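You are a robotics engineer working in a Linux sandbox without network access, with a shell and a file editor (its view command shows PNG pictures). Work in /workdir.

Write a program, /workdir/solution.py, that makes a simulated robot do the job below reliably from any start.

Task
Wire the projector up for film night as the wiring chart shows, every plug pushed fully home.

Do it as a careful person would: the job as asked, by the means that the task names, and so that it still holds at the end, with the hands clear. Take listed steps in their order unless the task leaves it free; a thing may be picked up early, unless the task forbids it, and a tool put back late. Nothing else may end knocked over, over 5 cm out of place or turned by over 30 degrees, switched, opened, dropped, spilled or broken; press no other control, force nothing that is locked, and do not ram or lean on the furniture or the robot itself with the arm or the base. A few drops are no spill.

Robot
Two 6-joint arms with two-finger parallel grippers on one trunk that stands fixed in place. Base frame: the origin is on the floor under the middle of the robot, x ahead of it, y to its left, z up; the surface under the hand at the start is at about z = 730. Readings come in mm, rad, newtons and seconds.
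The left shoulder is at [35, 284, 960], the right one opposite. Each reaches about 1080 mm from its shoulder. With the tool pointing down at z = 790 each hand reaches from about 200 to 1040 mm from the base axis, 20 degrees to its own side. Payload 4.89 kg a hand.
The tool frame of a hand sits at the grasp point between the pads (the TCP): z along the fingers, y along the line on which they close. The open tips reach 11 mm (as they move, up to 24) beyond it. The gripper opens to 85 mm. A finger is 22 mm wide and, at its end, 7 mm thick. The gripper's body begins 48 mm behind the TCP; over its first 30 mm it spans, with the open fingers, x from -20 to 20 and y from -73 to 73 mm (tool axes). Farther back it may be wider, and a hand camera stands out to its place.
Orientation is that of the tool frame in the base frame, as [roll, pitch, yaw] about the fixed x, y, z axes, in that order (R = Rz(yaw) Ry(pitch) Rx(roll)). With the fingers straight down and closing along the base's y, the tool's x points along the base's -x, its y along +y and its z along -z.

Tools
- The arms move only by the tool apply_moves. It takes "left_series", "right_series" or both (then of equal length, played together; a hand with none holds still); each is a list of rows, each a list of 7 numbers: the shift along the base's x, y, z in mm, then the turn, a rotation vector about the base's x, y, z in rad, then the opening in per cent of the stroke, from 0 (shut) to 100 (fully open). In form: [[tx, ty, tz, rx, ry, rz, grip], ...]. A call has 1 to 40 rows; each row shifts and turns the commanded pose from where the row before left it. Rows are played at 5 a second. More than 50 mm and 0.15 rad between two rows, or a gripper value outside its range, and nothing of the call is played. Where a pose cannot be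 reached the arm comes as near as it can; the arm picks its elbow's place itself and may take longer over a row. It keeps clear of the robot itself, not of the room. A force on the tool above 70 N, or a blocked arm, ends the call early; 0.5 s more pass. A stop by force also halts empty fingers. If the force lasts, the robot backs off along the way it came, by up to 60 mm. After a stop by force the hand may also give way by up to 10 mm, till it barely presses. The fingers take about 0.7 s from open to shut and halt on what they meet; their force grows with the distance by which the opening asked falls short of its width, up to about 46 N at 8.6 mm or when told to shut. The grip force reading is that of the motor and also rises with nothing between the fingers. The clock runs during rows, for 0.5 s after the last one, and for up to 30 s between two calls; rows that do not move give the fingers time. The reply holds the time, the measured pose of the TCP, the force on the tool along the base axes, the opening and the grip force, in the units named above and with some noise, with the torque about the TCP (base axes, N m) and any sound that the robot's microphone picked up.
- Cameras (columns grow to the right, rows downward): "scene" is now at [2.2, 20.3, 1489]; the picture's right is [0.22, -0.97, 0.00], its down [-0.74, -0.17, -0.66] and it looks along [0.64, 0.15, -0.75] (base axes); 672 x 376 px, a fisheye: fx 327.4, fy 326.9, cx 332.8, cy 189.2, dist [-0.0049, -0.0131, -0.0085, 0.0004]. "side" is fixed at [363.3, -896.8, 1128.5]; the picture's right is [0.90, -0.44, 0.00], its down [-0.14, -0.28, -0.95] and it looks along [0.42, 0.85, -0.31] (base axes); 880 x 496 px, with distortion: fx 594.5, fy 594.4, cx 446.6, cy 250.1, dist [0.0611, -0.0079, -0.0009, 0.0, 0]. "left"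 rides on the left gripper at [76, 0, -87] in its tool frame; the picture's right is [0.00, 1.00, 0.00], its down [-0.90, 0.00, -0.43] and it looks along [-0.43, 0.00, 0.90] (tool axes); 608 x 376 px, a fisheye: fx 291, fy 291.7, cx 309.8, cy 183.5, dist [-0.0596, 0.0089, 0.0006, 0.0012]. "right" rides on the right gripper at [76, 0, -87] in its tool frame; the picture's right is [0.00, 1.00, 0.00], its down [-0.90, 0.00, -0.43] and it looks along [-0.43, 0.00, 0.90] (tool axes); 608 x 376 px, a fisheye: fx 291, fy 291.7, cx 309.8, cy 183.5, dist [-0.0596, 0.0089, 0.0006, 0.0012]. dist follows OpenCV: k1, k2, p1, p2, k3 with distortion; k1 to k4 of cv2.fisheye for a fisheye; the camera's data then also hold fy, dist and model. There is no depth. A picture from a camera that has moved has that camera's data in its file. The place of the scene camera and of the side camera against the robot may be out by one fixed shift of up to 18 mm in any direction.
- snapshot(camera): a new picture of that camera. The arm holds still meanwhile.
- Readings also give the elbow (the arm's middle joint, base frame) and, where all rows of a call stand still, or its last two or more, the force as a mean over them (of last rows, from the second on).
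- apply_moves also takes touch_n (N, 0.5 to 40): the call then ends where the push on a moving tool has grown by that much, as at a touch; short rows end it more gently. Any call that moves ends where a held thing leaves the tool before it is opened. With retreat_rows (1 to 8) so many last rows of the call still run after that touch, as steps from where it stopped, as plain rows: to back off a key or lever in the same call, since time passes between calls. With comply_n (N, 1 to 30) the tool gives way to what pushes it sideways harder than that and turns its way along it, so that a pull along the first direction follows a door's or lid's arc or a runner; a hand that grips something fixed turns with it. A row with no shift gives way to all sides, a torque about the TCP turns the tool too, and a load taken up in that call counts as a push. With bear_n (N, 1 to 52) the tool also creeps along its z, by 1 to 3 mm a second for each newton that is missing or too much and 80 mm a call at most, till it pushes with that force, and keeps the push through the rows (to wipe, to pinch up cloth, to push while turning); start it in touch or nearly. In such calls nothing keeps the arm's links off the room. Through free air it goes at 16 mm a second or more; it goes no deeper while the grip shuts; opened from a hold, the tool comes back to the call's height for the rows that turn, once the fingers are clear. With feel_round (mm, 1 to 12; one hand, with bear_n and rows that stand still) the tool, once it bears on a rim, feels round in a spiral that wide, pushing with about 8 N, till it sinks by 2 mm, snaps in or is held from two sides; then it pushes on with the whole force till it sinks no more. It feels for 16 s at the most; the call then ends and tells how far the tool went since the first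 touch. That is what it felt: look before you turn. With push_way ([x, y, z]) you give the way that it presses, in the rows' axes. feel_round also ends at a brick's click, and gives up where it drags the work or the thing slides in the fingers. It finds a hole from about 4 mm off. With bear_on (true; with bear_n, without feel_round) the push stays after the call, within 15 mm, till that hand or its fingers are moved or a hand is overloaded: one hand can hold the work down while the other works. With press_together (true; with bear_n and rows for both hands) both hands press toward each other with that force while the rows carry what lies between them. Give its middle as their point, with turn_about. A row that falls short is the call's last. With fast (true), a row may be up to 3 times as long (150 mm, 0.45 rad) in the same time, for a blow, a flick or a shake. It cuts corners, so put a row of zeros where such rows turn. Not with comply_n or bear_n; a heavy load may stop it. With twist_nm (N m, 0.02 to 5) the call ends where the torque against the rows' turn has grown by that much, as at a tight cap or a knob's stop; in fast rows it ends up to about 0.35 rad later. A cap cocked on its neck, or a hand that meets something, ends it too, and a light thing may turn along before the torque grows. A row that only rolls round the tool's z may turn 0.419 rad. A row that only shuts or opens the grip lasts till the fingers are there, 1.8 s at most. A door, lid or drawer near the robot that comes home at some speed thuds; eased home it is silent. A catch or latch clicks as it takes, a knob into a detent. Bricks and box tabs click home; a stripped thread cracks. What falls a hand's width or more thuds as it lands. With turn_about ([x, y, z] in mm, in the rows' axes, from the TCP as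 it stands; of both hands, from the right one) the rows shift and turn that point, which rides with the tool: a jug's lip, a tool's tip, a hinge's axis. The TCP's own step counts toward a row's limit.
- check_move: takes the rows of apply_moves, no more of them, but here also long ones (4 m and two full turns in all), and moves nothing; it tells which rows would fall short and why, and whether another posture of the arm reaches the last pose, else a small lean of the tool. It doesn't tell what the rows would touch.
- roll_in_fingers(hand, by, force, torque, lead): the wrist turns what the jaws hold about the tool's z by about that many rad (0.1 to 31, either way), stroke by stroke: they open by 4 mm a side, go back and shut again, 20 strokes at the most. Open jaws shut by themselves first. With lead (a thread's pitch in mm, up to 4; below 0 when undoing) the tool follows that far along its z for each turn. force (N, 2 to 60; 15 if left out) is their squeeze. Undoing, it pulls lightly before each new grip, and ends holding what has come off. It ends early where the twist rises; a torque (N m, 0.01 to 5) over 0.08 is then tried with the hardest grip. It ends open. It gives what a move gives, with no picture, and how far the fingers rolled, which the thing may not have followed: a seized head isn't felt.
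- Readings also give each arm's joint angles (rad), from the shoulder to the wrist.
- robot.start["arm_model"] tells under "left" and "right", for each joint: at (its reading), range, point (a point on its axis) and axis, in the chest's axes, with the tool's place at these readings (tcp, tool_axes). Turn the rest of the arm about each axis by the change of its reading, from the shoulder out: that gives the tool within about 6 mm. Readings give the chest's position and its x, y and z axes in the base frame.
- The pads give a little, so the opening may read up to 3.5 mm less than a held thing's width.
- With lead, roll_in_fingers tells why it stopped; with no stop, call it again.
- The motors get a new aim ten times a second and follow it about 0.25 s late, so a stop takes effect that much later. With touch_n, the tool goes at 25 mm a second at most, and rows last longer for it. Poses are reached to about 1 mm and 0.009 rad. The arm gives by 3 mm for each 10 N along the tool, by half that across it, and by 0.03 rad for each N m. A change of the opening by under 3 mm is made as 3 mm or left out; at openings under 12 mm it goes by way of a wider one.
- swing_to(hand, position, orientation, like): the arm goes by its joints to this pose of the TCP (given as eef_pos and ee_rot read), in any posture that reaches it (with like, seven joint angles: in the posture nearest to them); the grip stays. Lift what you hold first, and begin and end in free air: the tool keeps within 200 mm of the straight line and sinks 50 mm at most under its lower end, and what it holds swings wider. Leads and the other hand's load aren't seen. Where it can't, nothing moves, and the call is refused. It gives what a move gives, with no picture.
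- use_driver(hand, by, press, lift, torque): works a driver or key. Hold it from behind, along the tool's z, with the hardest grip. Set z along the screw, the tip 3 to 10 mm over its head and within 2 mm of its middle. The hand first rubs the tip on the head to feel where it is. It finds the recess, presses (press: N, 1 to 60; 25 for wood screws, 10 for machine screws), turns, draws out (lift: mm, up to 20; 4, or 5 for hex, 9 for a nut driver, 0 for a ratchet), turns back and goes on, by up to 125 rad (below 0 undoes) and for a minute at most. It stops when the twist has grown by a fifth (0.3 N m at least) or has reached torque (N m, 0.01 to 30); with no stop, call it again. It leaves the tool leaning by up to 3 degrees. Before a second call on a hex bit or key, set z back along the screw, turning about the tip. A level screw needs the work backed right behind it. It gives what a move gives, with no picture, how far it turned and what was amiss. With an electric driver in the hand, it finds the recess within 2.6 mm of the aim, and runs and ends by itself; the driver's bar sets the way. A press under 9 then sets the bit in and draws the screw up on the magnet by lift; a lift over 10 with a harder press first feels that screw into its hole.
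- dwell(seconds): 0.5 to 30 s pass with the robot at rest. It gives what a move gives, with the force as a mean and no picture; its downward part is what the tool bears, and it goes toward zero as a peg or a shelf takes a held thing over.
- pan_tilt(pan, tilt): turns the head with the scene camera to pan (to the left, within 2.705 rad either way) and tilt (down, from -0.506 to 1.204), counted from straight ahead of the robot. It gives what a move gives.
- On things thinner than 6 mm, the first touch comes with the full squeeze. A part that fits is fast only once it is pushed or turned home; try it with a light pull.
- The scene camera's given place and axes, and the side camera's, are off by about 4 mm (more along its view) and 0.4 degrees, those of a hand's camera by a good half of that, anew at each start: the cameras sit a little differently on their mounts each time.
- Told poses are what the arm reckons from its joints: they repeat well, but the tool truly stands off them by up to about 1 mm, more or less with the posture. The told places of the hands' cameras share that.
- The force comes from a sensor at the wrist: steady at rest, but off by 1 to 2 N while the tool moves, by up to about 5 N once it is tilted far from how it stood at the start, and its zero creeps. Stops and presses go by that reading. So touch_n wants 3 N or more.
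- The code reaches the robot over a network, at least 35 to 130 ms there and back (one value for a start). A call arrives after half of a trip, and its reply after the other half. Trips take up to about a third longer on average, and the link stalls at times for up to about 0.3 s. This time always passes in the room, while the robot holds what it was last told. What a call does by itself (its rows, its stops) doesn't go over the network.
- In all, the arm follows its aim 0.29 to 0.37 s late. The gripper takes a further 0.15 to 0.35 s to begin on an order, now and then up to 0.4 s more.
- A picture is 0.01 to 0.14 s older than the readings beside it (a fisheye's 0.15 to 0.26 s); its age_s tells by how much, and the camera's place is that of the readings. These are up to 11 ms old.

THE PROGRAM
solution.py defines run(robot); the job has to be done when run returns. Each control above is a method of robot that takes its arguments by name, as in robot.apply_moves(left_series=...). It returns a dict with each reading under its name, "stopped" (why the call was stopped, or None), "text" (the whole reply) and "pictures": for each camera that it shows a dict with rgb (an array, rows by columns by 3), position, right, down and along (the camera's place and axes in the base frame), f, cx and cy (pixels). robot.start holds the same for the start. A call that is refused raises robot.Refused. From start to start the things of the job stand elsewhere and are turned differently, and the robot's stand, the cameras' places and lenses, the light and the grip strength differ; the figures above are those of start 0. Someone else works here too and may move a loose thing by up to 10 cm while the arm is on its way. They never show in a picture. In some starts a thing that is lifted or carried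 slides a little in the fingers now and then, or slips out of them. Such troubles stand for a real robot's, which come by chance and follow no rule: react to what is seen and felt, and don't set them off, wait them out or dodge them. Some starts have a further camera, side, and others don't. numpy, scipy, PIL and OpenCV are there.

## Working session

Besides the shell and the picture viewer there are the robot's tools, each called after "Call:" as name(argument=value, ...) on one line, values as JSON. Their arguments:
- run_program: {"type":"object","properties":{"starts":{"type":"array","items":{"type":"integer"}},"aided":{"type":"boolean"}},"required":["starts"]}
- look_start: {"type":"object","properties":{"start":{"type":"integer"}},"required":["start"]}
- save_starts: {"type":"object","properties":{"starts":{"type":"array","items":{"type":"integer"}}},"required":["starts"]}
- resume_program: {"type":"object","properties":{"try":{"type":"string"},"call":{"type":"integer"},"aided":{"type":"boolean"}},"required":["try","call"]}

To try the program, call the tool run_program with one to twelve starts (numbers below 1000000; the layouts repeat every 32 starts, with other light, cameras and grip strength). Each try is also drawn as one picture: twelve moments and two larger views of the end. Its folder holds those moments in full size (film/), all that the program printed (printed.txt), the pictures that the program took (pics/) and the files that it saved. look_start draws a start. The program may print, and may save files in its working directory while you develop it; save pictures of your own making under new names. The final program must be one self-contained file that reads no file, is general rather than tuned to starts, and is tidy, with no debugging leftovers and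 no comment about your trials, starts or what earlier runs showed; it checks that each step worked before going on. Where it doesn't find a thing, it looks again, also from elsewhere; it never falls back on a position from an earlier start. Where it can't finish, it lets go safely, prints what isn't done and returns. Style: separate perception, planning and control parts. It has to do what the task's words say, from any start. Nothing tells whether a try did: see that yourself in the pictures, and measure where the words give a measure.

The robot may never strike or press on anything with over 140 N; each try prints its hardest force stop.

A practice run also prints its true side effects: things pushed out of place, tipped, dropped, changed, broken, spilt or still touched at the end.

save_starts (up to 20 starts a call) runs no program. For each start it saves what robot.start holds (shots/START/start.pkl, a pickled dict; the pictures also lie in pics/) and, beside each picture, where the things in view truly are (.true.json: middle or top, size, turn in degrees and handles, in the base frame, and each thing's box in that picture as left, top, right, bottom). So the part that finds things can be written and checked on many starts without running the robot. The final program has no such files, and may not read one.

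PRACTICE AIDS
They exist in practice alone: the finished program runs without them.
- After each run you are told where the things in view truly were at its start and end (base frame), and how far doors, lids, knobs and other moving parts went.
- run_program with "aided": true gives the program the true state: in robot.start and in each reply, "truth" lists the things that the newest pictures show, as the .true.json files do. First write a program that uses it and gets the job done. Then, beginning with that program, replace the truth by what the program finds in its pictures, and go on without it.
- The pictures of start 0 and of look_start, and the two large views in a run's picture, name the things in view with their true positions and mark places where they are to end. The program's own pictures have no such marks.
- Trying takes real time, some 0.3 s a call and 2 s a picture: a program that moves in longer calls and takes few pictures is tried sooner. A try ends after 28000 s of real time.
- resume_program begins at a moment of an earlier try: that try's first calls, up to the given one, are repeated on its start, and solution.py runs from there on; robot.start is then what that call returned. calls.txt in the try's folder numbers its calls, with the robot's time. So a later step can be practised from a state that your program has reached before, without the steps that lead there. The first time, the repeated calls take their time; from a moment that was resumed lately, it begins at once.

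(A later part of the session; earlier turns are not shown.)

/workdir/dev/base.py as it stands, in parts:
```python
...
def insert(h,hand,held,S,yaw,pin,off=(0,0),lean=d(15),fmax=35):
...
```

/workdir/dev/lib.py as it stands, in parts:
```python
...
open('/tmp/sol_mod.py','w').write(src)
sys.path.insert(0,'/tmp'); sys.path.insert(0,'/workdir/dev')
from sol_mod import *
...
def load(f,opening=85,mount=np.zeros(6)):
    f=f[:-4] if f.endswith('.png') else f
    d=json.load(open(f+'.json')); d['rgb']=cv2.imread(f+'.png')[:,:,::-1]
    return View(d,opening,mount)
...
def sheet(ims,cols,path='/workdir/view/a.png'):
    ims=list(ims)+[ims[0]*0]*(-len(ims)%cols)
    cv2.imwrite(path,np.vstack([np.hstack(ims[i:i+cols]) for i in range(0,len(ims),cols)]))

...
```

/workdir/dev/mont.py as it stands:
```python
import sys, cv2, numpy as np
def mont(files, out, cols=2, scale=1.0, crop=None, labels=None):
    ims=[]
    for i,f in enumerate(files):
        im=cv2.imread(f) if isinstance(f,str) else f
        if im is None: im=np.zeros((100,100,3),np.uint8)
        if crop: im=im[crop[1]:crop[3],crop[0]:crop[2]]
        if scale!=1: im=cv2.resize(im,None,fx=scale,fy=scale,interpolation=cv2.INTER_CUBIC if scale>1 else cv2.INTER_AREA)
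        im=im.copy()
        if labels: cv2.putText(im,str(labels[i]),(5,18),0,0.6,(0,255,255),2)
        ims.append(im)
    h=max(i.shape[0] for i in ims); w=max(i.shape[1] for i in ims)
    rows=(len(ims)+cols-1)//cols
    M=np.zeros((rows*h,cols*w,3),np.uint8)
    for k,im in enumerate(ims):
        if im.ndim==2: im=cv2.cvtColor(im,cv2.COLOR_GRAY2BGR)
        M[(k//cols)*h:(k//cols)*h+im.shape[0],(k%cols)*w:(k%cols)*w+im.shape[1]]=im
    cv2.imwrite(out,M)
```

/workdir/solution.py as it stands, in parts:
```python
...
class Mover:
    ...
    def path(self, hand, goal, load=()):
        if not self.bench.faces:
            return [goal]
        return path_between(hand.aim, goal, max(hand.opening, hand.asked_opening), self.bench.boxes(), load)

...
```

View /workdir/view/ends_a.png

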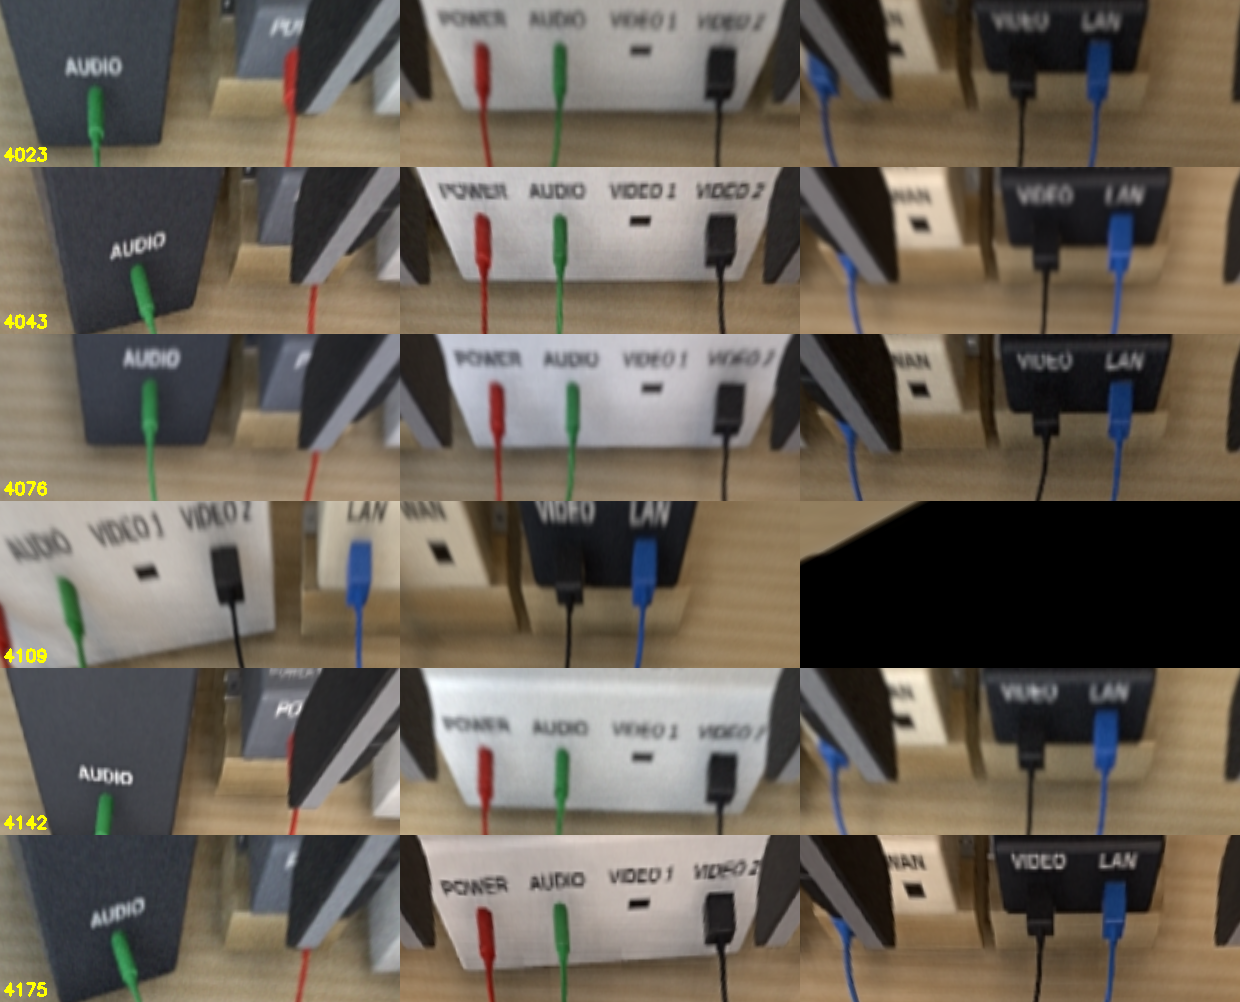

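View /workdir/view/ends_b.png

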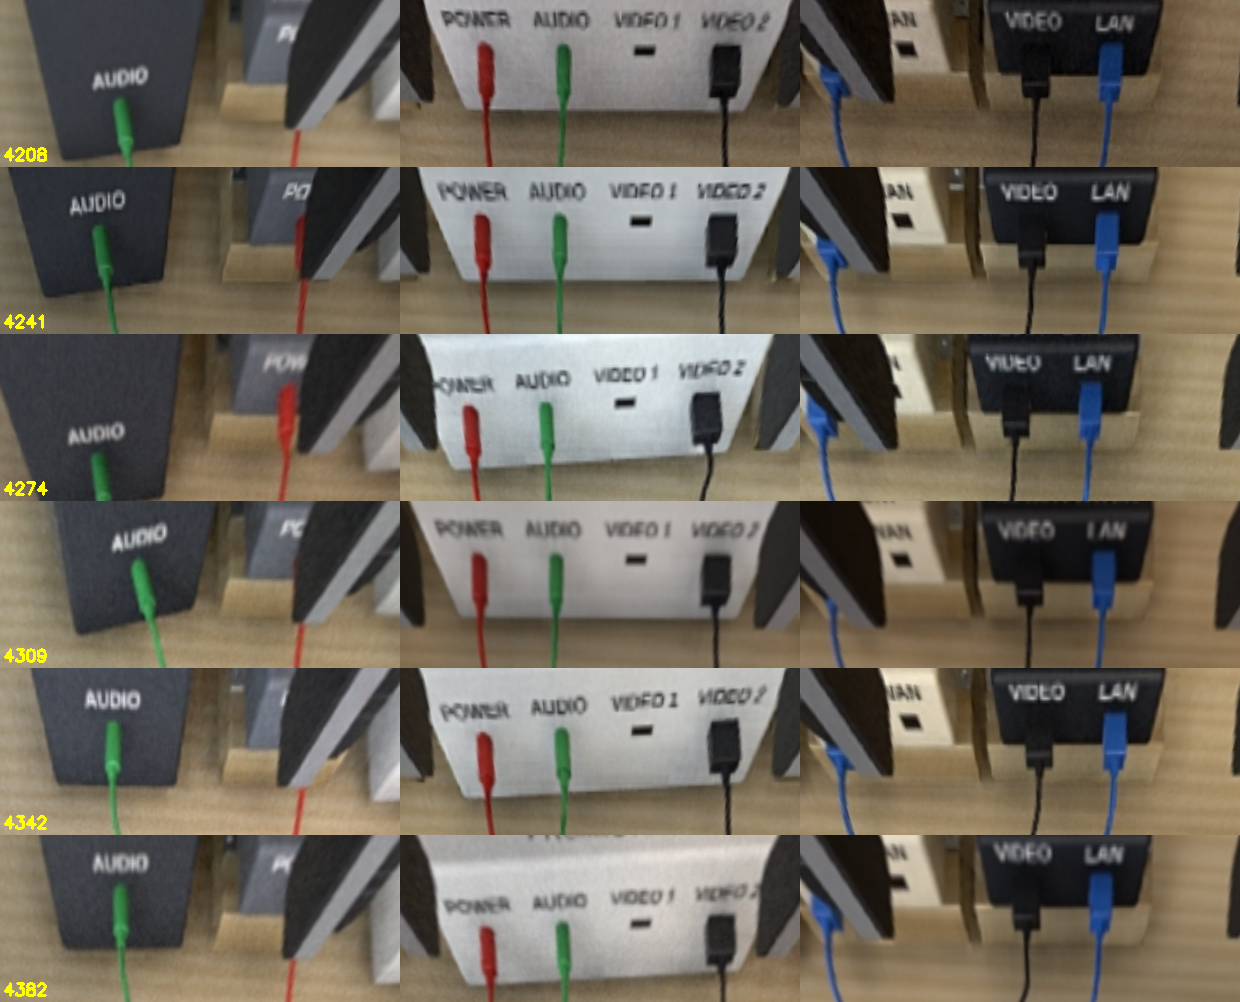

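View /workdir/view/charts.png

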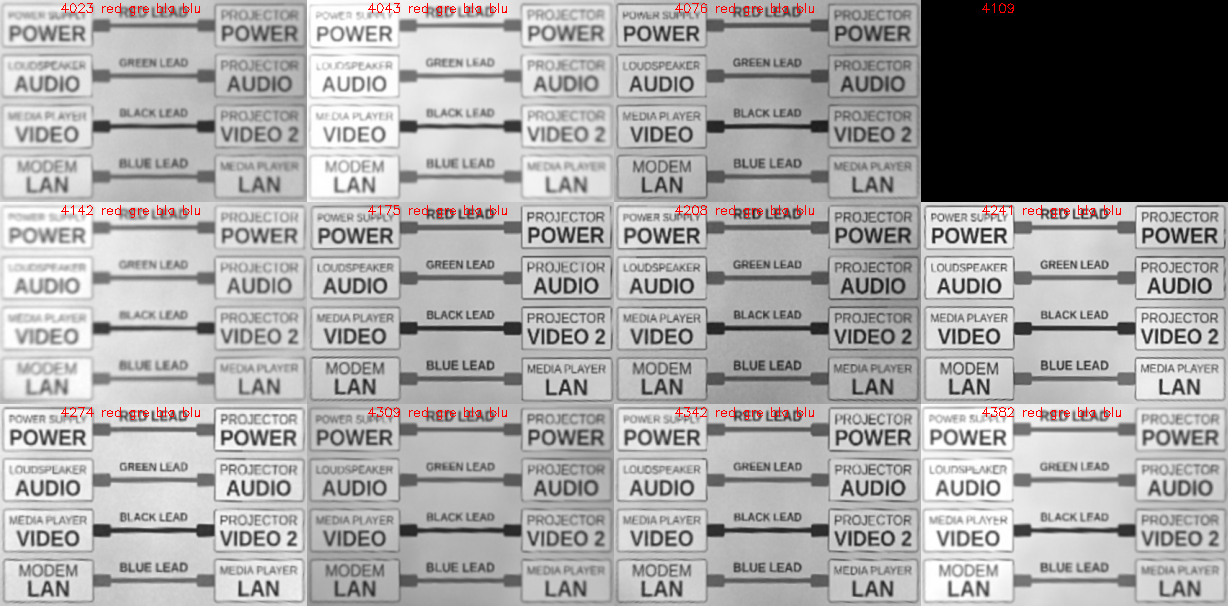

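```bash
cd /workdir && python - <<'E'
import sys; sys.path.insert(0,'/workdir/dev')
from lib import *
js=sorted(glob.glob('runs/026_start4109/pics/*.json'),key=lambda f:int(os.path.basename(f).split('_')[0]))
js=[j for j in js if j.endswith(('left.json','right.json'))]
chart=[j for j in js[18:30] if json.load(open(j))['along'][2]>-0.2][-1]
ims=[]
for j in js[-4:-1]+[chart]:
    im=cv2.imread(j[:-5]+'.png')[::-1,::-1].copy(); cv2.putText(im,os.path.basename(j)[:-5],(3,20),0,0.6,(0,255,255),2); ims.append(im)
sheet(ims,2)
E
md5sum solution.py
```

```text
4502b9aaf9ef4b0eabb5f8d919cc6095  solution.py
```

View /workdir/view/a.png

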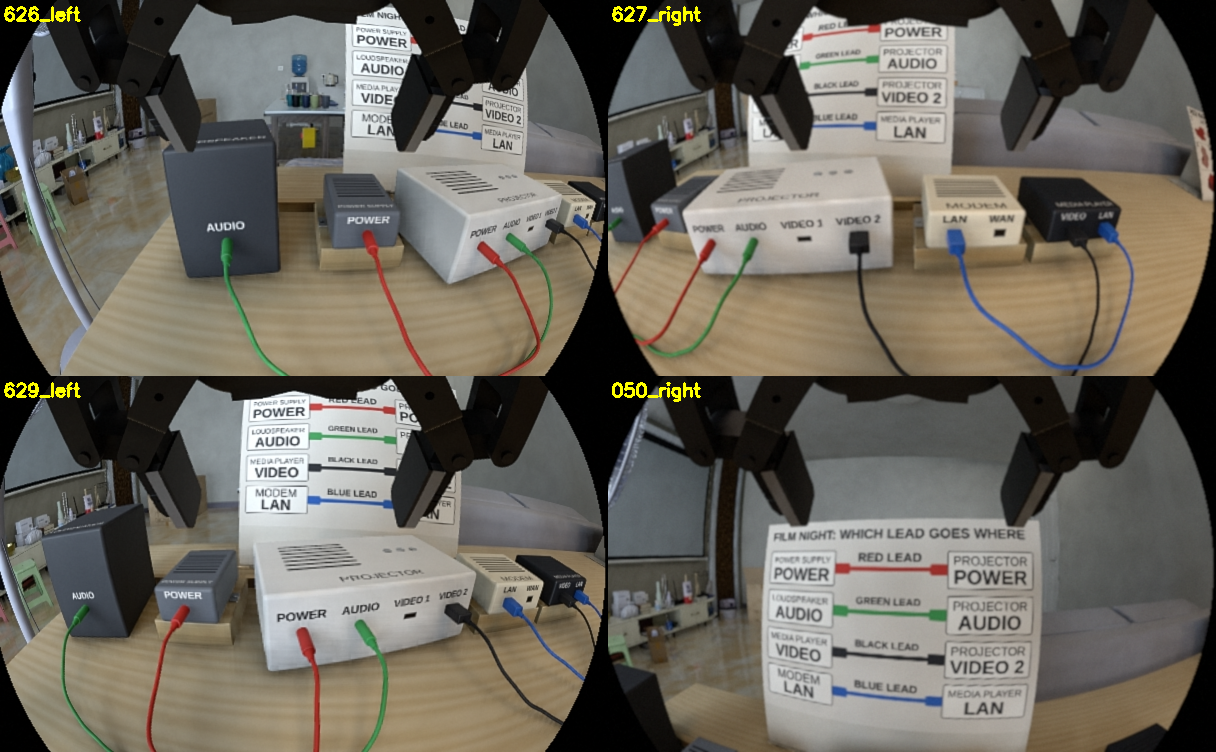

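```bash
cd /workdir && md5sum solution.py /tmp/solution_026.py && python3 -m py_compile solution.py && echo compiled && wc -l solution.py && grep -nE "open\(|truth|pickle|imread|imwrite|\.load\(" solution.py | head
```

```text
4502b9aaf9ef4b0eabb5f8d919cc6095  solution.py
4502b9aaf9ef4b0eabb5f8d919cc6095  /tmp/solution_026.py
compiled
1971 solution.py
```

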